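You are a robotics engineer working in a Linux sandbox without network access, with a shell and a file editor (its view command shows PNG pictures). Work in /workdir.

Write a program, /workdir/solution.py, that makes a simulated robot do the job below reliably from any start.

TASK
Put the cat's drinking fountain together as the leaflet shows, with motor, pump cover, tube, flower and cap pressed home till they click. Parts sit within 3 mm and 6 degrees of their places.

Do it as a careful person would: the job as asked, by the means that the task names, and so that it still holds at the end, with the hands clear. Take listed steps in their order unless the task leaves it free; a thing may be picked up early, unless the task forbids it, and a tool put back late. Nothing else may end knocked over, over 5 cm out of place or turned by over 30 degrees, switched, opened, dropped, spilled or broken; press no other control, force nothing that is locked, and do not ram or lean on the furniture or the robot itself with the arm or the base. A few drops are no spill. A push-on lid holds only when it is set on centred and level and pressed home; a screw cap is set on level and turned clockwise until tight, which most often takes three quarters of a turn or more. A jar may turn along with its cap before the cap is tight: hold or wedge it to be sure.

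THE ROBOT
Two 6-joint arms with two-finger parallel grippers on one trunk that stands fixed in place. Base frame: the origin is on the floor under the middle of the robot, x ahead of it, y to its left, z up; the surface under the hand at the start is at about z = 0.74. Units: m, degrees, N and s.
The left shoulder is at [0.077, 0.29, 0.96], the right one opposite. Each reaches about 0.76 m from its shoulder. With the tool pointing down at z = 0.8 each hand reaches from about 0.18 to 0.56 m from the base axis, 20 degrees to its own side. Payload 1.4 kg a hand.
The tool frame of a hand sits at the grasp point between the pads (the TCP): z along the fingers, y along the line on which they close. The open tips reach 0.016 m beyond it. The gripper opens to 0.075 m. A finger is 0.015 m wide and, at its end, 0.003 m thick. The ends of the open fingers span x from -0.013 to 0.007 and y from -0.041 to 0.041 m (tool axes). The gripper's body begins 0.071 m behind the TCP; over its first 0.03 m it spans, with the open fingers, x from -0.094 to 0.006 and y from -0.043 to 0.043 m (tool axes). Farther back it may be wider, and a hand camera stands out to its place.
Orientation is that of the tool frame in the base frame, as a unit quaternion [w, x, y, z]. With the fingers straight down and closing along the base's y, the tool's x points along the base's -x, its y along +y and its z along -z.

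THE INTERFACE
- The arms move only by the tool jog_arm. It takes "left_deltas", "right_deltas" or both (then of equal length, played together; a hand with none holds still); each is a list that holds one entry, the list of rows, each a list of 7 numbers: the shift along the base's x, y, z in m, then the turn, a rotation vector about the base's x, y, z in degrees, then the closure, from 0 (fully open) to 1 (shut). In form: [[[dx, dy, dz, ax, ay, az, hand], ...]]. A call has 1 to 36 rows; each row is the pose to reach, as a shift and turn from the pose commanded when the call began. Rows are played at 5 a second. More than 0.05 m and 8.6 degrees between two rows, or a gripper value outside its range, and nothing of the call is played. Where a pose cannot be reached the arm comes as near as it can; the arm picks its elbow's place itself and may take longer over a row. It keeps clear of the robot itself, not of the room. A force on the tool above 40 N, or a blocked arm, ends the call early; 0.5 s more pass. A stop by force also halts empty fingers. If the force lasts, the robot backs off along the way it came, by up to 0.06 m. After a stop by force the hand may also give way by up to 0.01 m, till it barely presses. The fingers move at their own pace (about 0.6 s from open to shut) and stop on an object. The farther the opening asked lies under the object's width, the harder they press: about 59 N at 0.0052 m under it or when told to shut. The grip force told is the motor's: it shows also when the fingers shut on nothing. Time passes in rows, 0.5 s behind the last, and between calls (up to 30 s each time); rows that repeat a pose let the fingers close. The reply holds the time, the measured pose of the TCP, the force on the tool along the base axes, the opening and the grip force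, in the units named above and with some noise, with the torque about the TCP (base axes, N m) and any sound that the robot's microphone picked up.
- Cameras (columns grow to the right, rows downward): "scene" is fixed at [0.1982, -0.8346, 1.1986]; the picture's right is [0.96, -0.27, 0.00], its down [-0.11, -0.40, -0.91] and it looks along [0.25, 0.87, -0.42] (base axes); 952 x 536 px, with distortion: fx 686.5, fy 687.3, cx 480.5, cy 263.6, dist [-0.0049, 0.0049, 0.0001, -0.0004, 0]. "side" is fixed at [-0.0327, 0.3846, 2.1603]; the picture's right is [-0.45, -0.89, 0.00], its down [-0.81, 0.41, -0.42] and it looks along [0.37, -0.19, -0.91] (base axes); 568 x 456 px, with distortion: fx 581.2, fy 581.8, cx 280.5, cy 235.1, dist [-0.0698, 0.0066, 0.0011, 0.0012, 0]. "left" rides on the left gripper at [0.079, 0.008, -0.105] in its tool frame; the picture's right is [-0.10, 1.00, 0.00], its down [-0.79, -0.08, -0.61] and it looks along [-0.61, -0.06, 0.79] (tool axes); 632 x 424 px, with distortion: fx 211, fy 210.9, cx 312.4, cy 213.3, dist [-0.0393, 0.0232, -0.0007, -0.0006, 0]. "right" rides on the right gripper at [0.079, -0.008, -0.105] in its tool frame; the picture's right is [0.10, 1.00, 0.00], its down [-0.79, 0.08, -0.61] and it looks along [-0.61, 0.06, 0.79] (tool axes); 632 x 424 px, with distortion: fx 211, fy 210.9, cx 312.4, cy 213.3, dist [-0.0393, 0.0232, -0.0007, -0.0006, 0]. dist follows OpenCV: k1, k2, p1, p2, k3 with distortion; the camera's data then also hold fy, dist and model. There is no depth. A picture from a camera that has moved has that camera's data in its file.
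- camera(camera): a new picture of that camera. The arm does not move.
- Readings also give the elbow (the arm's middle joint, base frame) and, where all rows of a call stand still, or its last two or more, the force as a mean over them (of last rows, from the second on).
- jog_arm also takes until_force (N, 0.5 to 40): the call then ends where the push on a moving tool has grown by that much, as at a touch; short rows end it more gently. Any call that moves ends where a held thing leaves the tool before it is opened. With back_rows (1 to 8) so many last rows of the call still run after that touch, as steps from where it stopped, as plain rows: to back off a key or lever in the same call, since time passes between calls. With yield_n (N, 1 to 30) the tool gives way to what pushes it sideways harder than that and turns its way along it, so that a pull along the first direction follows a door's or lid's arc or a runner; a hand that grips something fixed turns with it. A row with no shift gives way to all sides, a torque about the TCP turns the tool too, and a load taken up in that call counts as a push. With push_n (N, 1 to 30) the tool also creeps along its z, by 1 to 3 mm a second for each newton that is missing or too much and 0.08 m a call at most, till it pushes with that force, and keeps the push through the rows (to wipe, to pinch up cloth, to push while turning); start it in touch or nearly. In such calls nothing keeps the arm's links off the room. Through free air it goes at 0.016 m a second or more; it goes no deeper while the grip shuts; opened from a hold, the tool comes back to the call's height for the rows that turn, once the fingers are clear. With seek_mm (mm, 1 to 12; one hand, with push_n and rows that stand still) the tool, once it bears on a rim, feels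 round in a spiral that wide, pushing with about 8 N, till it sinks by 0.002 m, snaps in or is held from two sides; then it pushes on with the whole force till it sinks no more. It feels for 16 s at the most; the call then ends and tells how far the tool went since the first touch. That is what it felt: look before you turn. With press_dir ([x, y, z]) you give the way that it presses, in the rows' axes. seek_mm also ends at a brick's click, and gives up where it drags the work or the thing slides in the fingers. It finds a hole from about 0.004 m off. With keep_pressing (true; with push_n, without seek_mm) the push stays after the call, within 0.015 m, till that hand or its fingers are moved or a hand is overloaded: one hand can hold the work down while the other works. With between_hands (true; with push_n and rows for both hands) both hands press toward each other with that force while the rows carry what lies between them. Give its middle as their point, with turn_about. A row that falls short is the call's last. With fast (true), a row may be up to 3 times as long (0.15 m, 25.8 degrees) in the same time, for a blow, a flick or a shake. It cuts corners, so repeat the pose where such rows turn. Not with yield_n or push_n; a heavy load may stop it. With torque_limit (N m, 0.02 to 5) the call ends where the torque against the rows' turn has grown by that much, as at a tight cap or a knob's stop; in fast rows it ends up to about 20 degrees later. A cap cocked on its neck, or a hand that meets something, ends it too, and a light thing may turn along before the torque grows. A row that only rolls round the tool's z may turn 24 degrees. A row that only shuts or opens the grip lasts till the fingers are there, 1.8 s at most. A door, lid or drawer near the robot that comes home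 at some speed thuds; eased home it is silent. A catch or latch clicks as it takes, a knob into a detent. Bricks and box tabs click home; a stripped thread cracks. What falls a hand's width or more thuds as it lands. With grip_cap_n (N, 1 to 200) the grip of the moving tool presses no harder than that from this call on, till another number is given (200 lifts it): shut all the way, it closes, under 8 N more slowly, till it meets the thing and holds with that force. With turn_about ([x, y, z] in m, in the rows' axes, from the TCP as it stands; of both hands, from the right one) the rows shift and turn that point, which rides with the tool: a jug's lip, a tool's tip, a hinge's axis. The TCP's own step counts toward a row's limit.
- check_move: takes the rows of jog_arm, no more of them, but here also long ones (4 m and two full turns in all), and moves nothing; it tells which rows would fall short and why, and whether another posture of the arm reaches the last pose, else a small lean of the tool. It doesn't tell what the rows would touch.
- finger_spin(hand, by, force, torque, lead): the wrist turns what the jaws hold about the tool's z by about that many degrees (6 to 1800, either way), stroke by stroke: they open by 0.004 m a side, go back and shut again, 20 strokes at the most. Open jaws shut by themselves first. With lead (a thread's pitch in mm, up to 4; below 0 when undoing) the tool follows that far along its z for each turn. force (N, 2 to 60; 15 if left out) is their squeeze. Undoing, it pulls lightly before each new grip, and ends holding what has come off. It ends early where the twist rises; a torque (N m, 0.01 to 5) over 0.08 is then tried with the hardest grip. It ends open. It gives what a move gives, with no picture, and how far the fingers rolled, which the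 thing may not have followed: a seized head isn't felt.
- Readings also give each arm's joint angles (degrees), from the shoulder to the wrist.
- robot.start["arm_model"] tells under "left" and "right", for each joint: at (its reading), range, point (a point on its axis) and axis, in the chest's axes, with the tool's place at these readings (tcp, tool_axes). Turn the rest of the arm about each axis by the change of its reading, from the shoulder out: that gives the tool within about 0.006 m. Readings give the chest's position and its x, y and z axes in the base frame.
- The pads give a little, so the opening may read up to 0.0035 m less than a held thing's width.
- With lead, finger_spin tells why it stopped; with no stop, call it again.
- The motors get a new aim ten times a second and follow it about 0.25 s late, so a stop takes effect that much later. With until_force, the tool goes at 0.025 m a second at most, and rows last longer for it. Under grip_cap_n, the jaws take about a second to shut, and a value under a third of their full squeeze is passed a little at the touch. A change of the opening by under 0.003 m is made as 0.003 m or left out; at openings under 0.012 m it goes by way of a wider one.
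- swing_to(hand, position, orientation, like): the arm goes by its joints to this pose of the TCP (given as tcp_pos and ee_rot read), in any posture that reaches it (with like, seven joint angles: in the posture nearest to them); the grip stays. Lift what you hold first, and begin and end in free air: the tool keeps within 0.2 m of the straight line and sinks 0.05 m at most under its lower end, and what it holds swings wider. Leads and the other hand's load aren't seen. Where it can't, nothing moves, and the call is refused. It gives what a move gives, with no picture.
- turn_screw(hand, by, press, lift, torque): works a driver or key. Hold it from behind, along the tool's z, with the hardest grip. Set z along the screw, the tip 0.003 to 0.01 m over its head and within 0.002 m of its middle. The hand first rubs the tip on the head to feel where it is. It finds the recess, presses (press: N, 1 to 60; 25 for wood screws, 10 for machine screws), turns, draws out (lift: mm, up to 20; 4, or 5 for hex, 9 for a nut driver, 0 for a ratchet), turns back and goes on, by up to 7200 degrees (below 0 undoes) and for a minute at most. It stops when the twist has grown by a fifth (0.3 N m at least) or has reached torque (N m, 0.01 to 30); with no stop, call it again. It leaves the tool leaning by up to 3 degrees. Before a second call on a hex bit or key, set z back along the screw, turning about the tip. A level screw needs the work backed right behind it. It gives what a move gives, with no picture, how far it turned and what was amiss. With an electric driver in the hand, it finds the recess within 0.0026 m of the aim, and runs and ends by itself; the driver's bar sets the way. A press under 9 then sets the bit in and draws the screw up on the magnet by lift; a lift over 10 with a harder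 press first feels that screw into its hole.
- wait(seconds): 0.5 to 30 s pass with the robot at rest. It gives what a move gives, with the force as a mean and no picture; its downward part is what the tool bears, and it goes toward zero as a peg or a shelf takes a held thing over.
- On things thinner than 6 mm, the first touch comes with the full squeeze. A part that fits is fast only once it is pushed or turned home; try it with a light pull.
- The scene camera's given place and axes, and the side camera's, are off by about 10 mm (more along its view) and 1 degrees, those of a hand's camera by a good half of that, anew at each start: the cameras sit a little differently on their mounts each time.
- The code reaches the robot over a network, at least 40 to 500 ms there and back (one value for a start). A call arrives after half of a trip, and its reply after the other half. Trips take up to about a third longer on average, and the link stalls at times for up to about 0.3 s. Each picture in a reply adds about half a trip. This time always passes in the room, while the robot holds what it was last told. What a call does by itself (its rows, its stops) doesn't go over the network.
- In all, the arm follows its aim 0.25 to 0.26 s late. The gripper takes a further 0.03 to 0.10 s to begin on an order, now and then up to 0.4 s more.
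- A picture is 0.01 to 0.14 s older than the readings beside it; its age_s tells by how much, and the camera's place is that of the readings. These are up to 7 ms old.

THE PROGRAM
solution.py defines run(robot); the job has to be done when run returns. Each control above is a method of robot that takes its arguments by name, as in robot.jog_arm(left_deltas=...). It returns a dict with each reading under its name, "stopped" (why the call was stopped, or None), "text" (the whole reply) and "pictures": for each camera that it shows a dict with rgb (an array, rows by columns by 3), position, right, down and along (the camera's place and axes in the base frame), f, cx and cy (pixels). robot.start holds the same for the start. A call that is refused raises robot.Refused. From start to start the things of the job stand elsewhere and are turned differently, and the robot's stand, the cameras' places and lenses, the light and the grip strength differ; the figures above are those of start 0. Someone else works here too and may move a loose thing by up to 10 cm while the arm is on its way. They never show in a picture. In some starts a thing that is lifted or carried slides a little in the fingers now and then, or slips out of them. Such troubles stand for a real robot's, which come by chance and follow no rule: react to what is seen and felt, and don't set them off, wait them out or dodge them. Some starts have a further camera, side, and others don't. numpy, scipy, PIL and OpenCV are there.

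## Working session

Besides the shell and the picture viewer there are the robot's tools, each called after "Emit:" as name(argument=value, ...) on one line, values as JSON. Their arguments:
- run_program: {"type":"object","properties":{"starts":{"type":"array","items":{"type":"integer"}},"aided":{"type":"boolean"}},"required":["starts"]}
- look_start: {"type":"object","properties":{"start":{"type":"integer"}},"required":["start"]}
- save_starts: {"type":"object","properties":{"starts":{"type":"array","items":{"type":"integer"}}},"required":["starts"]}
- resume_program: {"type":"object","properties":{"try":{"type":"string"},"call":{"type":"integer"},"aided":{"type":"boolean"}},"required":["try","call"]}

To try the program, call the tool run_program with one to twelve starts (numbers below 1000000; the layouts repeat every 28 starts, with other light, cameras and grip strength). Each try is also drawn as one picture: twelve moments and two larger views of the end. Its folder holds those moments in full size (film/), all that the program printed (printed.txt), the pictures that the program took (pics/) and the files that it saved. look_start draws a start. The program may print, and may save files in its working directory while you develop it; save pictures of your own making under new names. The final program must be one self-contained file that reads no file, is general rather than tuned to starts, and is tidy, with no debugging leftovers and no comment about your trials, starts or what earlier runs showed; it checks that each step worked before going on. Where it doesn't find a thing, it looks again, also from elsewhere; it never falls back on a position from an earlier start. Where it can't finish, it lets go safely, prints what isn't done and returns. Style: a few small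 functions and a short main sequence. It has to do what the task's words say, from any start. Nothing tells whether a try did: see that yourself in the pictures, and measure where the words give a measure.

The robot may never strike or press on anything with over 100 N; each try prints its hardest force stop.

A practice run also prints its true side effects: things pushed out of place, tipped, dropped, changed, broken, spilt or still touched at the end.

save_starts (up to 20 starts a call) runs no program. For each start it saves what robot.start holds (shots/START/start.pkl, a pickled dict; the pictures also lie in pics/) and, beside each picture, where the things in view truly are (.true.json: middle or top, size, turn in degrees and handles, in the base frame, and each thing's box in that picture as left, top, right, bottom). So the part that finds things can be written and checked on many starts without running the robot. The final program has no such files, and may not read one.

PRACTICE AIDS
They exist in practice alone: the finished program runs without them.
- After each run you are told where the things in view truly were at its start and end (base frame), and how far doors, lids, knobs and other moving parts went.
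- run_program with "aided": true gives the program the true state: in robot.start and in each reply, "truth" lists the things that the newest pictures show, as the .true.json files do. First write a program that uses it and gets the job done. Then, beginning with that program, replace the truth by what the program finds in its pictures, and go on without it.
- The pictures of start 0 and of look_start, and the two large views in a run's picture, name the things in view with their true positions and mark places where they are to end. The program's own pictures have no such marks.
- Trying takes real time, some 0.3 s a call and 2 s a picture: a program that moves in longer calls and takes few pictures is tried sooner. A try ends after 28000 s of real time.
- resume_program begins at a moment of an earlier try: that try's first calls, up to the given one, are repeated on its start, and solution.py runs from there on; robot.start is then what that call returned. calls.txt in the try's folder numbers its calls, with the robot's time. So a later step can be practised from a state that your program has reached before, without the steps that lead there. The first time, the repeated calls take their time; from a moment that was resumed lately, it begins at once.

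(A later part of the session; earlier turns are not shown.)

```bash
cd /workdir; cat src/i_plan.py
```

```text
# ---------------------------------------------------------------- planning

HOP = 3.0       # the cost of setting a part down on the way and gripping it anew
TAKE, LEAVE = 16, 10    # how much wider than a part the fingers open to take it, and to leave it in its seat


def grasp_at(height, lean):
    """The tool's pose in a part's frame when it has this lean and its fingertips are at this height."""
    tip = 5 * np.cos(np.radians(lean)) + 6 * abs(np.sin(np.radians(lean)))
    return shift(z=height + tip) @ pointing(0, lean) @ shift(z=-PAD)


def grasps_for(thing):
    kind = thing.kind
    leans = range(-120, 121, 5) if thing.lying else range(0 if kind.square else -50, 51, 5)
    return np.array([turn('z', spin) @ grasp_at(kind.grip, lean)
                     for lean in leans for spin in range(0, 90 if kind.square else 1, 15)])


def spins_for(kind):
    """The turns about its axis that leave a part as it is."""
    return turn('z', np.arange(0, 360, 90 if kind.square else 15))


def strain(arm, tools, ground, opening, rise, seat=False, most=25):
    """How awkward the tool's poses are to come down to from rise mm higher; endless where they cannot be had."""
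    cost = np.full(len(tools), np.inf)
    leeway = np.minimum(arm.leeway(tools), arm.leeway(raised(tools, rise)))
    fine = leeway > 0
    tools = tools[fine]
    lean, wrist = angle_of(-tools[:, 2, 0], -tools[:, 2, 2]), arm.joints_for(tools)[:, 4:] - [90, 0]
    cost[fine] = (ground.crowding(apply(np.float32(tools), np.float32(hand_points(min(opening, WIDEST)))))
                  + ((lean - 8) / (14 if seat else 45)) ** 2 + ((wrist / [60, 140]) ** 2).sum(1)
                  + 2 * np.maximum(1 - leeway[fine] / 25, 0) ** 2)
    return np.where(cost < most, cost, np.inf)


def strain_at(arm, kind, places, grasps, ground, seat=False, most=25):
    """The same for each place, each grasp of a part there and each spin, if the fingers point down and close level."""
    holds = spins_for(kind) @ grasps[:, None]
    upward = np.einsum('pi,gsij->jpgs', places[:, 2, :3], holds[..., :3, 1:3])
    slant = np.where(places[:, 2, 2] > .6, .15, .55)[:, None, None]
    place, grasp, spin = fine = np.nonzero((abs(upward[0]) < slant) & (upward[1] < -.55))
    opening, rise = (LEAVE, max(kind.mouth + 12, 85) - kind.home) if seat else (TAKE, 20)
    cost = np.full(upward.shape[1:], np.inf)
    tools = raised(places[place] @ holds[grasp, spin], kind.drop * seat)
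    cost[fine] = strain(arm, tools, ground, kind.width + opening, rise, seat, most)
    return cost


def free_places(work, thing, ground, barred=False):
    """Poses in which a part can rest on the table, clear of its edge and of all else."""
    kind = thing.kind
    free = (cv2.erode(np.uint8(work.table), disc(16)) > 0) & (ground.grown(12) == 0) & ~np.asarray(barred)
    spots = GRID[::7, ::7].reshape(-1, 3) * [1, 1, 0]
    spots = spots[free[cells_of(spots)] & (np.min([arm.distance(spots) for arm in work.arms], 0) < 580)]
    rests = list(turn('z', np.arange(0, 90 if kind.square else 1, 15)) @ resting(kind))
    if thing.lying:
        rests += list(turn('z', np.arange(0, 360, 30)) @ resting(kind, True))
    skin, found = skin_points(kind, 10), []
    for rest in rests:
        places = shifted(np.tile(rest, (len(spots), 1, 1)), spots)
        places = places[free[cells_of(apply(places, skin))].all(-1)]
        places = places[np.argsort(norm(places[:, :3, 3] - (work.basin.middle + thing.middle) / 2, axis=1))]
        found.append(places[:100 if kind.square else 200] if rest[2, 2] > .6 else places[:120:4])
    return np.concatenate(found)


def free_seats(work, kind):
    """The seats for a part that are still empty, in the basin's frame."""
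    seats = [shift(x, y, kind.home) for x, y in kind.seats]
    taken = [(inv(work.basin.pose) @ thing.pose)[:3, 3] for thing in work.fountain if thing.kind is kind]
    return np.array([seat for seat in seats if all(norm(seat[:3, 3] - spot) > 10 for spot in taken)])


Move = namedtuple('Move', 'arm grasp place is_seat')


def next_move(work, thing, barred=None):
    """The first move on the easiest way for a part to its seat, or else out of a barred area.

    The way may lead over places on the table where the part is gripped anew or by the other hand.
    """
    kind, ground, grasps = thing.kind, work.ground(thing), grasps_for(thing)

    def costs(places, seat=False):
        return np.stack([strain_at(arm, kind, places, grasps, ground, seat) for arm in work.arms], 1)

    here, tools = costs(thing.pose[None])[0], thing.pose @ spins_for(kind) @ grasps[:, None]
    for arm, tool in thing.failed:
        here[work.arms.index(arm)] += 4 * (np.einsum('gsij,ij->gs', tools[..., :3, :3], tool[:3, :3]) > 2.8)
    if barred is None:
        goals = free_seats(work, kind)
        at_goals = costs(work.basin.pose @ goals, True).min(-1)
    else:
        goals = free_places(work, thing, ground, barred)
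        at_goals = costs(goals).min(-1)
        at_goals += at_goals.min((1, 2), keepdims=True, initial=np.inf)
    onward = direct = at_goals.min(0, initial=np.inf)
    if (here.min(-1) + direct).min() >= here.min() + direct.min() + HOP:
        stops = free_places(work, thing, ground)
        at_stops = costs(stops).min(-1)
        for _ in range(2):
            via = at_stops + (at_stops + onward).min((1, 2), keepdims=True, initial=np.inf) + HOP
            onward = np.minimum(direct, via.min(0, initial=np.inf))
    total = here + onward[..., None]
    if np.isinf(total.min()):
        return None
    hand, grasp, spin = np.unravel_index(total.argmin(), total.shape)
    arrives = direct[hand, grasp] <= onward[hand, grasp]
    place = goals[at_goals[:, hand, grasp].argmin()] if arrives else stops[via[:, hand, grasp].argmin()]
    return Move(work.arms[hand], spins_for(kind)[spin] @ grasps[grasp], place, arrives and barred is None)


def spun_to_suit(work, arm, places, seat=False):
    """Which of the places suits the part as it lies in the fingers, and turned how."""
    kind = arm.held.kind
    cost = strain_at(arm, kind, places, inv(arm.grip)[None], work.ground(arm.held), seat, 120)[:, 0]
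    if np.isinf(cost.min(initial=np.inf)):
        raise Trouble(f'the {kind.name} lies badly in the fingers')
    place, spin = np.unravel_index(cost.argmin(), cost.shape)
    return places[place] @ spins_for(kind)[spin]


def swept(thing, by, margin):
    """The part of the table that a thing passes over when it is shifted, with a margin."""
    points = apply(thing.pose, skin_points(thing.kind, 10))
    area = outline_mask(height_map([]).shape, [np.c_[cells_of(np.r_[points, points + by])[::-1]]])
    return cv2.dilate(area, disc(margin)) > 0


def in_the_way(work, area):
    return [thing for thing in work.loose if area[cells_of(apply(thing.pose, skin_points(thing.kind, 10)))].any()]


def hindrance(work, basin):
    """How awkward a fountain in this place makes it to take the farthest parts, and to get at the seats by its wall."""
    ground = Ground([basin] + [Thing(kind, raised(basin.pose, kind.home)) for kind in (SLEEVE, TUBE)], work.room)
    far = [thing for thing in work.loose if work.nearest(thing.middle).distance(thing.middle) > 530 and not thing.lying]
    seated = [Thing(kind, basin.pose @ shift(*kind.seats[0], kind.home)) for kind in (CARTRIDGE, FLOAT)]
    return sum(min(60 if thing in seated else 15,
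                   *(strain_at(arm, thing.kind, thing.pose[None], grasps_for(thing), ground, thing in seated).min()
                     for arm in work.arms)) for thing in far + seated)


def basin_shift(work):
    """The shift of the basin that brings it well within reach and disturbs the fewest parts."""
    def effort(by):
        left, right = (arm.distance(work.basin.middle + by) for arm in work.arms)
        reach = (.12 * max(min(left, right) - 510, 0) + np.interp(left, (510, 545, 590), (0, 1.5, 7))
                 + np.interp(right, (530, 570, 610), (0, 1.5, 6)))
        if not by.any():
            return reach
        if not work.table[cells_of(apply(shifted(work.basin.pose, by), lattice([-88, 88], [-88, 88], [0])))].all():
            return np.inf
        aside = in_the_way(work, swept(work.basin, by, 14))
        return reach + 1.5 + norm(by) / 70 + sum(1 + 5 * thing.kind.square for thing in aside)

    shifts = lattice(np.arange(-150, 1, 10.0), np.arange(-120, 121, 20.0), [0])
    best, least = np.zeros(3), np.inf
    for cost, by in sorted(((effort(by), by) for by in shifts), key=lambda option: option[0]):
        if cost < least and (cost := cost + hindrance(work, Thing(BASIN, shifted(work.basin.pose, by)))) < least:
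            best, least = by, cost
    return best


def wall_grasp(work, by):
    """The arm and the grasp of the basin's wall with which it is best shifted."""
    grasps = np.array([turn('z', wall) @ shift(along, side * 77.6) @ grasp_at(BASIN.grip, lean) for wall in range(0, 360, 90)
                       for side in (-1, 1) for along in range(-45, 46, 15) for lean in range(0, 41, 5)])
    tools, ground = work.basin.pose @ grasps, work.ground(work.basin)
    cost = np.array([strain(arm, tools, ground, 30, 35) + strain(arm, shifted(tools, by), ground, 30, 35) for arm in work.arms])
    if np.isinf(cost.min()):
        raise Trouble('the basin is out of reach')
    hand, grasp = np.unravel_index(cost.argmin(), cost.shape)
    return work.arms[hand], grasps[grasp]


def dragging_grasp(work, arm, thing):
    """The pose of the shut fingers, in a far part's frame, from which they come down on its top or behind its rim."""
    top = apply(thing.pose, skin_points(thing.kind, 10))[:, 2].max()
    spot = shift(*thing.middle[:2], top + 6) @ turn('z', arm.heading(thing.middle))
    if thing.kind.square:
        spot = spot @ shift(-58 / abs((inv(thing.pose) @ spot)[:2, 0]).max())
    tools = np.array([spot @ pointing(0, lean) @ turn('z', roll) @ shift(z=-TIP) for lean in range(20, 66, 5) for roll in (-90, 90)])
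    cost = strain(arm, tools, work.ground(thing), 0, 20)
    if np.isinf(cost.min()):
        work.lose(thing)
        raise Trouble(f'the {thing.kind.name} is out of reach')
    return inv(thing.pose) @ tools[cost.argmin()]


def pressing_grasp(work, thing):
    """The arm, the tool's pose in a seated part's frame and the opening with which fingertips best press on it."""
    ground = work.ground(thing)
    for height, opening in thing.kind.faces:
        grasps = np.concatenate([spins_for(thing.kind) @ grasp_at(height + 2, lean) for lean in range(0, 46, 5)])
        cost = np.array([sum(strain(arm, thing.pose @ grasps, ground, opening + wider, 30, True) for wider in (0, 8))
                         for arm in work.arms])
        if np.isfinite(cost.min()):
            hand, grasp = np.unravel_index(cost.argmin(), cost.shape)
            return work.arms[hand], raised(grasps[grasp], 4), opening
    raise Trouble(f'the {thing.kind.name} is out of reach')
```

```bash
cd /workdir; cat src/d_find.py src/h_world.py
```

```text
# ---------------------------------------------------------------- finding parts by colour

# Warmth, tint and brightness (logarithms, against the table's wood): from, to.
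COLOURS = {
    'wood': ((-.1, .09), (-.035, .035), (-.8, .4)),
    'teal': ((-.7, -.36), (-.18, -.02), (-.9, .5)),
    'blue': ((-1.1, -.46), (.07, .3), (-1.3, .2)),
    'red': ((-.02, .6), (.2, .8), (-1.6, 0)),
    'yellow': ((.1, .8), (-.7, -.18), (-.6, .7)),
    'green': ((-.4, .03), (-.7, -.09), (-1.1, .3)),
    'beige': ((-.23, -.12), (-.03, .02), (-.1, .6)),
    'white': ((-.42, -.22), (0, .09), (.05, 1)),
    'grey': ((-.44, -.27), (.02, .1), (-.42, .22)),
    'pale': ((-.42, -.2), (0, .09), (-.5, 1)),
    'black': ((-.46, -.15), (-.01, .11), (-1.8, -.45))}
CELL = 4.0
GRID = np.stack(np.meshgrid(np.arange(120, 930, CELL), np.arange(-780, 780, CELL), [TABLE], indexing='ij'), -1)[:, :, 0]

Sighting = namedtuple('Sighting', 'thing view quality')


def shades(view):
    """The picture in warmth, tint and brightness against the table's wood."""
    red, green, blue = np.log(cv2.GaussianBlur(view.rgb, (0, 0), .7) + 8).transpose(2, 0, 1)
    image = np.dstack([(red - blue) / 2, (red + blue) / 2 - green, green])
    points = GRID[::3, 45:-45:3].reshape(-1, 3)
    values = sample(image, view.project(points)[None])[0]
    wood = view.shows(points) & (values[:, 0] > .26) & (values[:, 2] > 3.9)
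    return image - np.median(values[wood], 0) if wood.any() else image


def likeness(image, colour):
    excess = [np.maximum(low - channel, channel - high) / soft
              for channel, (low, high), soft in zip(cv2.split(image), COLOURS[colour], (.05, .03, .2))]
    return np.clip(1 - np.maximum.reduce(excess), 0, 1)


def plan_view(view, image, level):
    """The image laid out over the grid at a level, and where it is seen well."""
    points = (GRID + [0, 0, level - TABLE]).astype(np.float32)
    near = norm(points - view.eye, axis=-1) < 580
    pixels = np.zeros(near.shape + (2,), np.float32)
    pixels[near] = view.project(points[near])
    return sample(image, pixels), sample(view.clear, pixels, cv2.INTER_NEAREST)


def bare_wood(view, image):
    values, seen = plan_view(view, image, TABLE)
    return likeness(values, 'wood') * seen


def stencils(kind, pose, level):
    """Averaging masks for a level cut through a resting part: its face, a band round that, the table round it."""
    count = int((1.42 * kind.radius + kind.height / 2 + 12) / CELL)
    steps = CELL * np.arange(-count, count + 1)
    points = apply(inv(pose), np.stack(np.meshgrid(steps, steps, [level], indexing='ij'), -1)[:, :, 0])
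    face = kind.solids[0]
    away = outside(face, points)
    hole = (spread(face, points) < face.inner) & (pose[2, 2] > .6) & (not face.square)
    return [np.float32(mask / mask.sum()) for mask in ((away < 0) & ~hole, (away >= 0) & (away < 4), (away > 4) & (away < 12))]


def candidates(view, image, wood, kind, lying):
    """Poses where the picture has a patch of the part's colour, shape and size on the wood, best first."""
    face, rest = kind.solids[0], resting(kind, lying)
    level = Thing(kind, rest).middle[2] if lying else TABLE + face.high - (6 if kind is ROTOR else 1.5)
    values, seen = plan_view(view, image, level)
    colour, green = (likeness(values, name) * seen for name in (face.colour, 'green'))
    if kind is BASIN:
        colour *= likeness(plan_view(view, image, TABLE + 2)[0], face.colour)
    poses = turn('z', np.arange(0, 180, 12) if lying else np.arange(0, 90, 7.5) if kind.square else [0]) @ rest
    masks = [stencils(kind, pose, level) for pose in poses]
    scores = np.array([cv2.filter2D(colour, -1, inside - around, borderType=cv2.BORDER_CONSTANT)
                       for inside, _, around in masks])
    best, found = scores.max(0), []
    for i, j in np.argwhere((best > .25) & (best == cv2.dilate(best, np.ones((9, 9))))):
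        k = scores[:, i, j].argmax()
        _, band, around = masks[k]
        score = best[i, j] * min(1, (cv2.getRectSubPix(wood, around.shape, (float(j), float(i))) * around).sum() / .4)
        if kind is FILTER:
            score *= min(1, (cv2.getRectSubPix(green, band.shape, (float(j), float(i))) * band).sum() / .25)
        if score > .25:
            found.append((shift(*GRID[i, j, :2]) @ poses[k], score))
    return sorted(found, key=lambda entry: -entry[1])[:1 + len(kind.seats)]


def on_table(thing, doubt, lift=.2, tilt=.1, spin=4):
    """A thing's freedom where it rests on the table."""
    return Body([thing], shift(*thing.middle), (doubt, doubt, lift, tilt, tilt, spin))


def sightings(view, sought):
    """All places where the picture may show the sought parts (kind, lying), each fitted and rated."""
    image, found = shades(view), []
    wood = bare_wood(view, image)
    for kind, lying in sought:
        for pose, score in candidates(view, image, wood, kind, lying):
            middle = Thing(kind, pose).middle
            for angle in (0, 180) if lying else kind.turns:
                thing = Thing(kind, shift(*middle) @ turn('z', angle) @ shift(*-middle) @ pose)
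                for _ in range(2 * kind.square):
                    fit(view, [on_table(thing, 8, 1.4, 1, 8)], [thing])
                match = fit(view, [on_table(thing, 6 if lying else 3, 5, 2, 8)], [thing], search=False)[thing]
                if match.count > 15:
                    found.append(Sighting(thing, view, score * match.share ** 2))
    return found



# ---------------------------------------------------------------- what is known of the workplace

def overall(matches):
    count = sum(match.count for match in matches.values())
    return Match(count, sum(match.count * match.share for match in matches.values()) / max(count, 1))


class Workplace:
    """The arms, the table and the parts on it, kept up to date with each picture."""

    def __init__(self, robot):
        self.arms = [Arm(robot, 'left'), Arm(robot, 'right')]
        self.fountain = []          # the basin, then the parts that sit in it
        self.loose = []
        self.lost = []              # things that are not where they were
        self.seen = []              # the things that the last picture showed where they are taken to be
        self.site = np.zeros(3)     # where the basin was last found to stand well
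        self.full_presses = 0       # how often the newest part that clicks was pressed with the full force
        self.table = height_map([]) > 0
        self.room = height_map([])

    @property
    def things(self):
        return self.fountain + self.loose

    @property
    def basin(self):
        return self.fountain[0]

    @property
    def clicks_due(self):
        return sum(thing.kind.clicks for thing in self.fountain) - sum(arm.clicks for arm in self.arms)

    def other(self, arm):
        return self.arms[arm is self.arms[0]]

    def nearest(self, point):
        return min(self.arms, key=lambda arm: arm.distance(point))

    def ground(self, without=None):
        return Ground([thing for thing in self.things if thing is not without], self.room)

    def look(self, arm, pushed=False):
        view = arm.view()
        if arm.held:
            if arm.width < arm.held.kind.width - 6:
                raise Trouble(f'the {arm.held.kind.name} has slipped')
            self.match_held(view, pushed)
        if arm.held and self.other(arm).post == 'watching':
            view = self.watch(arm, view)
        else:
            self.match(view)
        if arm.held:
            arm.held.pose = arm.tool @ arm.grip
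        return view

    def match_held(self, view, pushed):
        """Finds how the held part lies in the fingers. A push may swivel it there; its distance hardly shows."""
        arm, thing = view.arm, view.arm.held
        frame, closing = view.tool @ shift(z=PAD), view.tool[:3, 1]
        axis = unit(np.cross(np.cross(closing, (view.tool @ arm.grip)[:3, 2]), closing))
        frame[:3, :3] = np.c_[np.cross(closing, axis), closing, axis]

        def fitted(swivel, doubt=(.5, 1.4, .7, 2, 2)):
            thing.pose = frame @ turn('y', swivel) @ inv(frame) @ view.tool @ arm.grip
            body = Body([thing], frame, (1 if thing.kind.square else .04, *doubt))
            return fit(view, [body], self.things)[thing].share, thing.pose

        share, pose = fitted(0)
        others = [fitted(swivel) for swivel in (-5, 5) if pushed or share < .55]
        others += [fitted(0, (.5, 4, 1, 8, 4))] if share < .55 else []
        thing.pose = max([(max(share + (.08 if pushed else .2), .6), pose)] + others, key=lambda entry: entry[0])[1]
        arm.grip = inv(view.tool) @ thing.pose

    def watch(self, arm, own_view):
        """Finds a held part from the other hand, for it hides the fountain from its own."""
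        thing, view, lift = arm.held, self.other(arm).view(), 4
        view.blank_out(arm.tool, arm.width)
        self.match(view)
        if thing.kind is DISH and thing.pose[2, 3] < TABLE + DISH.home + 14:
            # How far the tube stands out of the dish's collar tells the dish's height.
            tube = Thing(TUBE, shift(*thing.pose[:2, 3], TABLE + TUBE.home))
            if fit(own_view, [on_table(tube, .7, 4, 0, 0)], [tube, thing])[tube].share > .5:
                thing.pose, lift = raised(thing.pose, TABLE + TUBE.home - tube.pose[2, 3]), .1
        if fit(view, [on_table(thing, 4, lift, 1, 1.5)], self.things)[thing].share > .45 or lift < 1:
            arm.learn(arm.reading, thing.pose @ inv(arm.grip))
        return view

    def match(self, view):
        """Finds where the tool is among the things, and looks for those that are not in their places."""
        held = [arm.held for arm in self.arms]
        groups = [self.fountain] + [[thing] for thing in self.loose if thing not in held and norm(thing.middle - view.eye) < 450]
        tool, poses, doubt = view.tool, [thing.pose for thing in self.things], view.arm.doubt(view.reading)
        doubt *= view.arm.post != 'watching'
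        groups, missed, self.seen = [group for group in groups if group], [], []
        while groups:
            matches = fit(view, [on_table(group[0], 2.5, spin=1.5)._replace(things=group) for group in groups], self.things, doubt)
            matches = [overall({thing: matches[thing] for thing in group}) for group in groups]
            poor = [count > 0 and share < .45 for count, share in matches]
            if not any(poor):
                self.seen = [thing for group, match in zip(groups, matches) if match.count >= 12 for thing in group]
                view.arm.learn(view.reading, view.tool)
                break
            missed += [group for group, match, bad in zip(groups, matches, poor) if bad and match.count >= 20]
            groups = [group for group, bad in zip(groups, poor) if not bad]
            view.tool = tool
            for thing, pose in zip(self.things, poses):
                thing.pose = pose
        for group in missed:
            if self.follow(view, group):
                self.seen += group
            else:
                group[0].misses += 1
                if group[0].misses > 3:
                    self.lose(group[0])
        for thing in self.seen:
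            thing.misses = 0

    def follow(self, view, group):
        """Looks for a thing that may have been moved: a large one by its outline, a small one by its colour."""
        thing, poses = group[0], [member.pose for member in group]
        if thing.kind.square:
            for doubt in (10, 44):
                match = overall(fit(view, [on_table(thing, doubt, spin=3)._replace(things=group)], self.things))
                if match.count > 150 and match.share > .6:
                    return True
                for member, pose in zip(group, poses):
                    member.pose = pose
            return False
        found = [sighting for sighting in sightings(view, [(thing.kind, thing.lying)])
                 if sighting.quality > .45 and norm(sighting.thing.middle - thing.middle) < 130]
        for best, *_ in choose(found, [thing.kind], taken=[other for other in self.things if other is not thing]):
            thing.pose = settled(best)
        return thing.pose is not poses[0]

    def lose(self, thing):
        """Takes it that a thing is not where it was."""
        thing.misses = 4
        self.loose = [other for other in self.loose if other is not thing]
        self.lost = [other for other in self.lost if other is not thing] + [thing]

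    def missing(self):
        kinds = [BASIN] + STEPS
        for thing in self.things:
            kinds.remove(thing.kind)
        return kinds

    def complete(self):
        return not self.missing() and self.basin.misses < 4

    def take_in(self, found, least=.1):
        """Adds the missing things that the sightings show."""
        for best, *_ in choose(found, self.missing(), taken=self.things, least=least):
            (self.fountain if best.thing.kind is BASIN else self.loose).append(Thing(best.thing.kind, settled(best)))
```

```bash
cd /workdir/dev; cat sl.py; python sl.py 2>&1 | tail -50 | cut -c1-220
```

```text
import re,glob,numpy as np
for f in sorted(glob.glob('../runs/0*/trace.txt')):
    L=open(f).read().split('\n');n=0
    for i,l in enumerate(L):
        m=re.search(r'#(\d+) PICK +\w+ ([a-z ]+)\[([^]]*)\]',l)
        if m:pk=m;n+=1
        if 'left the tool' in l or 'has slipped' in l:
            p=re.search(r'jog . (\w+) +\[([^]]*)\]',l);ft=re.search(r'foot (\S+) tilt (\S+)',l);row=re.search(r'in row (\d+)',l)
            a=np.array(pk.group(3).split(),float)
            print(f[8:-10],'pick no',n,pk.group(2),'calls after',int(l[1:].split()[0])-int(pk.group(1)),p and p.group(1),'moved',p and (np.array(p.group(2).split(),float)-a).round(),ft and ft.groups(),row and row.group(1))
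019_start1 pick no 13 filter holder calls after 12 travel moved [-4.  1. 70.] ('57.5/0', '0.1/0') 4
026_start55 pick no 7 cartridge calls after 9 pick moved [-3.  2. 46.] ('19.0/0', '0.3/0') 5
027_start44 pick no 18 dish calls after 15 travel moved [-115. -109.   81.] ('62.0/0', '0.7/0') 18
027_start55 pick no 1 motor calls after 12 travel moved [  8.  33. 107.] ('93.6/-8', '0.7/90') 13
027_start55 pick no 21 dish calls after 16 travel moved [-3.  1. 81.] ('59.5/0', '0.4/0') 5
028_start58 pick no 3 cartridge calls after 12 travel moved [-18. 451.  84.] ('56.8/0', '0.3/72') 36
028_start58 pick no 8 tube calls after 10 pick moved [-24. -10.  25.] ('33.5/-8', '93.9/94') 5
028_start69 pick no 10 filter holder calls after 12 travel moved [-98.   7. 123.] ('110.6/0', '9.6/0') 11
028_start69 pick no 15 filter calls after 11 travel moved [18. 72. 71.] ('55.5/0', '0.3/0') 9
029_start74 pick no 19 dish calls after 11 travel moved [-3.  3. 85.] ('63.2/0', '1.0/0') 4
029_start78 pick no 2 float calls after 11 travel moved [  38. -473.   71.] ('56.8/0', '0.6/180') 28
029_start79 pick no 12 filter holder calls after 12 travel moved [-104.   -4.  125.] ('111.2/0', '8.4/0') 11
029_start79 pick no 19 flower calls after 13 travel moved [61. 97. 79.] ('55.4/-10', '0.5/160') 10
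```

```bash
cd /workdir; cat src/c_view.py src/f_survey.py src/g_clear.py
```

```text
# ---------------------------------------------------------------- pictures

# The two edges of a finger that its camera sees against the room (tool axes, y from the pad).
FINGER_OUTER = np.array([(5.6, 2.4, 15.8), (5.7, 5.4, -.3), (5.8, 7.4, -11.6), (5.9, 12.9, -25.1),
                         (5.9, 18.7, -38.8), (5.9, 22.3, -47.7)])
FINGER_INNER = np.array([(6, .3, 16), (-5, 0, 15.7), (-13.2, .1, 7.1), (-18.5, .1, .8), (-31.3, 1, -13),
                         (-41.1, 1.6, -24)])
FINGER_ROOT = np.array([(7, 0, -68), (7, 23, -53), (7, 23, -68), (-94, 0, -68), (-94, 8, -68)])
PALM = np.array([(x, y, z) for x in (8, -90) for y in (-50, 50) for z in (-64, -110)])
TONES = np.float32([(1 / 3, .82, .47), (1 / 3, 0, -.94), (1 / 3, -.82, .47)])     # to brightness and two hues


def both_fingers(points, opening):
    points = points + [0, opening / 2, 0]
    return [points, points * [1, -1, 1]]


@dataclass(eq=False)
class Fingers:
    pose: np.ndarray
    opening: float

    def edges(self, eye):
        pieces = []
        for line, outward in ((FINGER_OUTER, 1), (FINGER_INNER, -1)):
            for points, sign in zip(both_fingers(line, self.opening), (outward, -outward)):
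                along = np.diff(points, axis=0)
                pieces += [(points[:-1] + share * along, unit(along), 0 * along + [0, sign, 0], 0 * along + LIGHTER)
                           for share in (.1, .3, .5, .7, .9)]
        return map(np.concatenate, zip(*pieces))


def sample(image, pixels, how=cv2.INTER_LINEAR):
    """An image's values at pixels (an array of rows of them)."""
    pixels = np.clip(pixels, -9, 9999).astype(np.float32)
    if not pixels.size:
        return np.zeros(pixels.shape[:2] + image.shape[2:], image.dtype)
    return cv2.remap(image, pixels, None, how, borderMode=cv2.BORDER_REPLICATE)


def contrast(before, after, side):
    """How strong the edges between two samples are; nothing where they change the wrong way."""
    change = after - before
    return np.sqrt(np.einsum('...i,...i', change, change)) * (np.einsum('...i,...i', change, np.float32(side)) >= 0)


def outline_mask(shape, pixel_sets):
    mask = np.zeros(shape[:2], np.uint8)
    for pixels in pixel_sets:
        cv2.fillConvexPoly(mask, cv2.convexHull(np.round(np.clip(pixels, -9999, 9999)).astype(np.int32)), 1)
    return mask


class View:
    """A hand camera's picture, with the best guess of where the tool truly was."""

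    def __init__(self, picture, tool, mount):
        self.tool, self.mount = tool, mount
        self.focal = np.array([picture['f'], picture.get('fy', picture['f'])])
        self.centre = np.array([picture['cx'], picture['cy']])
        self.lens = np.array(picture.get('dist', [0] * 5), float)
        self.rgb = np.asarray(picture['rgb'], np.float32)
        self.smooth = cv2.GaussianBlur(self.rgb @ TONES / self.rgb.mean(), (0, 0), .6)
        self.clear = np.pad(np.ones(np.subtract(self.rgb.shape[:2], 6), np.uint8), 3)

    def blank_out(self, tool, opening):
        """Leaves out the part of the picture that a gripper covers."""
        covers = both_fingers(np.r_[FINGER_OUTER, FINGER_INNER, FINGER_ROOT], opening) + [PALM]
        mask = outline_mask(self.rgb.shape, [self.project(apply(tool, points)) for points in covers])
        self.clear[cv2.dilate(mask, np.ones((5, 5), np.uint8)) > 0] = 0

    @property
    def eye(self):
        return apply(self.tool, self.mount[:3, 3])

    def project(self, points):
        points = apply(inv(self.tool @ self.mount), points)
        depth = np.maximum(points[..., 2], .3 * np.hypot(points[..., 0], points[..., 1]) + 1e-6)
        x, y = points[..., 0] / depth, points[..., 1] / depth
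        k1, k2, p1, p2, k3 = self.lens
        r = x * x + y * y
        stretch = 1 + r * (k1 + r * (k2 + r * k3))
        bent = [x * stretch + 2 * p1 * x * y + p2 * (r + 2 * x * x), y * stretch + 2 * p2 * x * y + p1 * (r + 2 * y * y)]
        return np.stack(bent, -1) * self.focal + self.centre

    def shows(self, points):
        return sample(self.clear, self.project(points)[None], cv2.INTER_NEAREST)[0] > 0

    def find_edges(self, pixels, normals, side, reach):
        """How far along their normals the picture's edges lie from the pixels, and how sure each is."""
        steps = np.arange(-reach - 1, reach + 1.1, .5)
        lines = pixels[:, None] + normals[:, None] * steps[:, None]
        beside = (normals[:, ::-1] * [1, -1])[:, None]
        profile = sum(sample(self.smooth, lines + k * beside, cv2.INTER_CUBIC) for k in (-1, 0, 1)) / 3
        strength = contrast(profile[:, :-2], profile[:, 2:], side[:, None])
        low, middle, high, steps = strength[:, :-2], strength[:, 1:-1], strength[:, 2:], steps[2:-2]
        score = (middle >= np.maximum(low, high)) * np.minimum(middle, .15) * np.exp(-(steps / reach) ** 2)
        best = np.arange(len(pixels)), score.argmax(1)
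        low, middle, high = low[best], middle[best], high[best]
        offset = steps[best[1]] + np.clip(.25 * (low - high) / np.minimum(low - 2 * middle + high, -1e-9), -.25, .25)
        return offset, np.clip((middle - .012) / .05, 0, 1) * (score[best] > 0)


# ---------------------------------------------------------------- fitting outlines to a picture

# Things that move as one: the frame of their freedom, and how far they may be off in it (mm, degrees).
Body = namedtuple('Body', 'things frame doubt')
Edges = namedtuple('Edges', 'points normals side weight')
Match = namedtuple('Match', 'count share')


def visible_edges(view, thing, scene):
    points, along, outward, side = thing.edges(apply(inv(thing.pose), view.eye))
    keep = view.shows(apply(thing.pose, points))
    keep[keep] = ~hidden(apply(thing.pose, points[keep]), view.eye, scene, thing)
    at, ahead, outside = view.project(apply(thing.pose, np.array([points, points + .1 * along, points + .1 * outward])))
    normals = unit(ahead - at)[:, ::-1] * [1, -1]
    normals *= np.where(((outside - at) * normals).sum(1) < 0, -1, 1)[:, None]
    return Edges(points[keep], normals[keep], side[keep], np.minimum(6 * norm(ahead - at, axis=1), 1.5)[keep])


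def gather(edges, things):
    """The edges of several things as one set, in the base frame."""
    placed = [edges[thing]._replace(points=apply(thing.pose, edges[thing].points)) for thing in things]
    return Edges(*map(np.concatenate, zip(*placed)))


def best_shift(view, edges, frame, doubt):
    """The shift in a frame, within two and a half times the doubt, that lays the edges best on the picture's."""
    points, normals, side, _ = (values[::len(edges.points) // 160 + 1] for values in edges)
    if len(points) < 8 or max(doubt) < 1.5:
        return np.zeros(3)
    spacing = max(1.2 if min(doubt) < 1.5 else 2.0, max(doubt) / 16)
    counts = [int(2.5 * value / spacing) * (value >= 1.5) for value in doubt]
    shifts = spacing * np.stack(np.meshgrid(*[np.arange(-n, n + 1) for n in counts]), -1).reshape(-1, 3)
    pixels = view.project(points + (shifts @ frame[:3, :3].T)[:, None])
    across, along = (np.minimum(contrast(sample(view.smooth, pixels - 1.5 * way), sample(view.smooth, pixels + 1.5 * way), sign), .3)
                     for way, sign in ((normals, side), (normals[:, ::-1] * [1, -1], EITHER)))
    score = (across - .7 * along).mean(1) - .001 * ((shifts / np.maximum(doubt, 1.5)) ** 2).sum(1)
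    return shifts[score.argmax()]


def fit(view, bodies, scene, tool_doubt=(0,) * 6, search=True):
    """Moves the bodies and the view's tool till the outlines lie on the picture's edges.

    Tells for each thing how many of its edge points should show, and which share of them does.
    """
    things = list(dict.fromkeys(thing for body in bodies for thing in body.things))
    bodies = [Body(things, view.tool, tool_doubt)] + bodies
    doubt = np.maximum([body.doubt for body in bodies], 1e-3)
    moved = np.zeros(doubt.shape)

    def move(index, step):
        moved[index] += step
        frame = bodies[index].frame
        motion = frame @ twist(step) @ inv(frame)
        if index == 0:
            view.tool = inv(motion) @ view.tool
        else:
            for thing in bodies[index].things:
                thing.pose = motion @ thing.pose

    edges = {thing: visible_edges(view, thing, scene) for thing in things}
    if search:
        for index, body in enumerate(bodies):
            move(index, np.r_[best_shift(view, gather(edges, body.things), body.frame, doubt[index, :3]), 0, 0, 0])
        edges = {thing: visible_edges(view, thing, scene) for thing in things}
    owner = np.repeat(np.arange(len(things)), [len(edges[thing].side) for thing in things])
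    if len(owner) == 0:
        return dict.fromkeys(things, Match(0, 0))
    members = [np.isin(owner, [things.index(thing) for thing in body.things])[:, None] for body in bodies]
    for reach in (4, 3, 2, 1.5, 1.5):
        points, normals, side, worth = gather(edges, things)
        pixels = view.project(points)
        offset, sure = view.find_edges(pixels, normals, side, reach)
        slope = ((view.project(points + .01 * np.eye(3)[:, None]) - pixels) * normals).sum(-1).T / .01
        effect = np.hstack([member * np.c_[slope @ body.frame[:3, :3],
                                           np.radians(np.cross(points - body.frame[:3, 3], slope) @ body.frame[:3, :3])]
                            for member, body in zip(members, bodies)])
        steps, firmness = np.zeros(doubt.size), doubt.ravel() ** -2
        for _ in range(3):
            weight = worth * sure / (1 + ((offset - effect @ steps) * 3 / reach) ** 2)
            steps = np.linalg.solve(effect.T * weight @ effect + np.diag(firmness),
                                    effect.T @ (weight * offset) - firmness * moved.ravel())
        for index, step in enumerate(steps.reshape(-1, 6)):
            move(index, step)
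    met = sure * (abs(offset) < .8)
    return {thing: Match((owner == k).sum(), met[owner == k].sum() / max(1, (owner == k).sum()))
            for k, thing in enumerate(things)}


def true_mount(picture, tool, opening):
    """Where a camera sits on its gripper, from where it shows the fingers."""
    camera = shift(*1000 * np.array(picture['position']))
    camera[:3, :3] = Rotation.from_matrix(np.transpose([picture[key] for key in ('right', 'down', 'along')])).as_matrix()
    view, fingers = View(picture, tool, inv(tool) @ camera), Fingers(tool, opening)
    match = fit(view, [Body([fingers], camera, (7, 7, 14, .5, .5, .5))], [])[fingers]
    return inv(fingers.pose) @ camera, match.share


# ---------------------------------------------------------------- surveying the table

def spot_of(sighting, error):
    """Where a sighted thing's middle lies in the plane, if the arm's readings have this error."""
    thing, view = sighting.thing, sighting.view
    tool = view.arm.truly(view.reading, error)
    eye, middle = apply(tool @ inv(view.tool), np.array([view.eye, thing.middle]))
    height = Thing(thing.kind, resting(thing.kind, thing.lying)).middle[2]
    return (eye + (middle - eye) * (height - eye[2]) / (middle[2] - eye[2]))[:2]


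def agree(one, other, within):
    axis = 2 if one.lying else 0
    turned_alike = one.pose[:3, axis] @ other.pose[:3, axis] > .9 or not (one.lying or one.kind is BASIN)
    return one.kind is other.kind and one.lying == other.lying and turned_alike and norm(one.middle - other.middle) < within


def choose(found, wanted, within=14, taken=(), least=.1):
    """The wanted kinds' most likely things, each as its best sightings from the different views."""
    groups = []
    for seed in found:
        alike = sorted((other for other in found if agree(seed.thing, other.thing, within)), key=lambda other: other.quality)
        groups.append(sorted({other.view: other for other in alike}.values(), key=lambda other: -other.quality))
    wanted, taken, chosen = list(wanted), list(taken), []
    for group in sorted(groups, key=lambda group: -sum(sighting.quality ** 2 for sighting in group)):
        thing = group[0].thing
        free = all(norm((thing.middle - other.middle)[:2]) > .9 * (thing.kind.radius + other.kind.radius) for other in taken)
        if thing.kind in wanted and free and sum(sighting.quality ** 2 for sighting in group) > least:
            wanted.remove(thing.kind)
            taken.append(thing)
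            chosen.append(group)
    return chosen


def calibrate(arms, views):
    """Finds the arms' errors roughly, as those that put each part in one place from all views."""
    marks = (SLEEVE, FLOAT, CARTRIDGE, CAP, FLOWER, MOTOR, COVER, HOLDER, DISH)
    found = [sighting for view in views for sighting in sightings(view, [(kind, False) for kind in marks])]
    groups = choose([sighting for sighting in found if sighting.quality > .3], marks, within=70)

    def misfit(values):
        errors = dict(zip(arms, values.reshape(2, 9) * ARM_DOUBT))
        spots = [np.array([spot_of(sighting, errors[sighting.view.arm]) for sighting in group]) for group in groups]
        drift = [step_between(view.reading, view.arm.truly(view.reading, errors[view.arm]))[:3] for view in views]
        return np.concatenate([(spot - spot.mean(0)).ravel() / 2.5 for spot in spots] + [values, np.ravel(drift) / 12])

    values = least_squares(misfit, np.zeros(18), loss='soft_l1', max_nfev=12).x
    for arm, error in zip(arms, values.reshape(2, 9) * ARM_DOUBT):
        arm.error, arm.error_spread = error, np.diag(ARM_DOUBT / 3) ** 2


def settled(sighting):
    """The pose of a sighted thing, put exactly to rest on the table."""
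    thing = sighting.thing
    axis = thing.pose[:3, 2 if thing.lying else 0]
    spot = spot_of(sighting, sighting.view.arm.error)
    return shift(*spot) @ turn('z', angle_of(axis[1], axis[0])) @ resting(thing.kind, thing.lying)


# ---------------------------------------------------------------- keeping clear

FINE = CELL / 2
BENCH = 172, 430, 892      # how far forward, sideways and up the robot keeps its hands off its own stand
FINGER_BACK = np.r_[FINGER_INNER, [(-60, 2, -34), (-80, 2, -46), (-96, 2, -54)]]


def along_line(corners, spacing):
    corners = np.array(corners, float)
    return np.concatenate([np.linspace(a, b, int(norm(b - a) / spacing) + 1, endpoint=False)
                           for a, b in zip(corners, corners[1:])] + [corners[-1:]])


def lattice(xs, ys, zs):
    return np.stack(np.meshgrid(xs, ys, zs), -1).reshape(-1, 3)


@cache
def hand_points(opening):
    """Points all over the gripper, its camera and the camera's line of sight (tool axes)."""
    finger = np.concatenate([along_line(line, 9) for line in (FINGER_OUTER, FINGER_BACK, FINGER_BACK + [0, 4, 0],
                                                              [(6, 0, 10), (6, 0, -66)])])
    palm = lattice(np.linspace(-94, 6, 7), np.linspace(-46, 46, 6), [-66])
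    wrist = np.r_[lattice([-78, -10], [-30, 30], [-110, -160, -200, -240]), lattice([-140, -110], [-35, 0, 35], [-135, -195])]
    camera = unit(lattice([-1, 0, 1], [-1, 0, 1], [0, 1])) * [22, 30, 22] + [88, 0, -120]
    lines = [along_line([(-10, 0, -113), (70, 0, -113)], 12), along_line([(16, 0, -35), (79, 0, -105)], 9)]
    return np.concatenate(both_fingers(finger, opening) + [palm, wrist, camera] + lines)


@cache
def skin_points(kind, spacing):
    """Points all over a part's outside."""
    pieces = []
    for solid in kind.solids:
        across, up = (np.linspace(low, high, int((high - low) / spacing) + 2)
                      for low, high in ((-solid.outer, solid.outer), (solid.low, solid.high)))
        points = lattice(across, across, up)
        out = spread(solid._replace(x=0, y=0), points)
        points[:, :2] *= (np.clip(out, solid.inner, solid.outer) / (out + 1e-9))[:, None]
        skin = (out > solid.outer - spacing) | (out >= solid.inner - spacing) & np.isin(points[:, 2], up[[0, -1]])
        pieces.append(points[skin] + [solid.x, solid.y, 0])
    return np.concatenate(pieces)


def cells_of(points):
    index = np.floor((points[..., :2] - GRID[0, 0, :2]) / FINE + 1).astype(int)
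    return np.clip(index[..., 0], 0, 2 * len(GRID) - 1), np.clip(index[..., 1], 0, 2 * len(GRID[0]) - 1)


def disc(radius):
    return cv2.getStructuringElement(cv2.MORPH_ELLIPSE, (2 * round(radius / FINE) + 1,) * 2)


def height_map(things):
    heights = np.zeros((2 * len(GRID), 2 * len(GRID[0])), np.float32)
    for thing in things:
        points = apply(thing.pose, skin_points(thing.kind, 1.4))
        np.maximum.at(heights, cells_of(points), np.float32(points[:, 2] - TABLE))
    return heights


def table_map(views, things):
    """Where the table is: the bare wood that the views show, and the things that stand on it."""
    wood = np.max([bare_wood(view, shades(view)) for view in views], 0)
    wood = np.kron(cv2.blur(wood, (3, 3)), np.ones((2, 2))) > .6
    table = cv2.morphologyEx(np.uint8(wood | (cv2.dilate(height_map(things), disc(8)) > 0)), cv2.MORPH_CLOSE, disc(22))
    patches, _ = ndimage.label(ndimage.binary_fill_holes(cv2.morphologyEx(table, cv2.MORPH_OPEN, disc(14))))
    return patches == np.bincount(patches[patches > 0], minlength=2).argmax()


def room_map(table):
    """The heights of what may stand round the table: all behind and beside it is taken for a wall."""
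    before = np.cumsum(table[::-1], 0)[::-1] > 0
    return np.float32(np.clip(8 * (FINE * ndimage.distance_transform_edt(~before) - 6), 0, 600))


def over_bench(points, margin):
    """How far points have to rise to be clear of the robot's stand."""
    near = (points[..., 0] < BENCH[0] + margin) & (abs(points[..., 1]) < BENCH[1] + margin)
    return near * (BENCH[2] + margin - points[..., 2])


class Ground:
    """The heights over the table of what a hand has to keep clear of."""

    def __init__(self, things, room):
        heights, self.room, self.near_room = height_map(things), room, cv2.dilate(room, disc(30))
        self.grown = cache(lambda margin: cv2.dilate(heights, disc(margin)))

    def crowding(self, points):
        """A cost for each set of points: the higher, the nearer they come to something."""
        cells, above = cells_of(points), points[..., 2] - TABLE
        limits = ((self.grown(2), 1, 25), (self.grown(6), 2, 1), (self.grown(12), 3, .3), (self.room, -9, 2))
        cost = sum(weight * np.sqrt((heights[cells] + spare > above).sum(-1)) for heights, spare, weight in limits)
        return np.where(over_bench(points, 0).max(-1) > 0, np.inf, cost)

    def intrusion(self, points):
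        """How deep each set of points comes into what may stand round the table, or near it."""
        return (self.near_room[cells_of(points)] + TABLE - points[..., 2]).max(-1).clip(0)

    def lift(self, points):
        """How far each set of points has to rise to pass well over everything."""
        needed = np.maximum(self.grown(24)[cells_of(points)] + 20, 55)
        return np.maximum(needed + TABLE - points[..., 2], over_bench(points, 5)).max(-1).clip(0)
```

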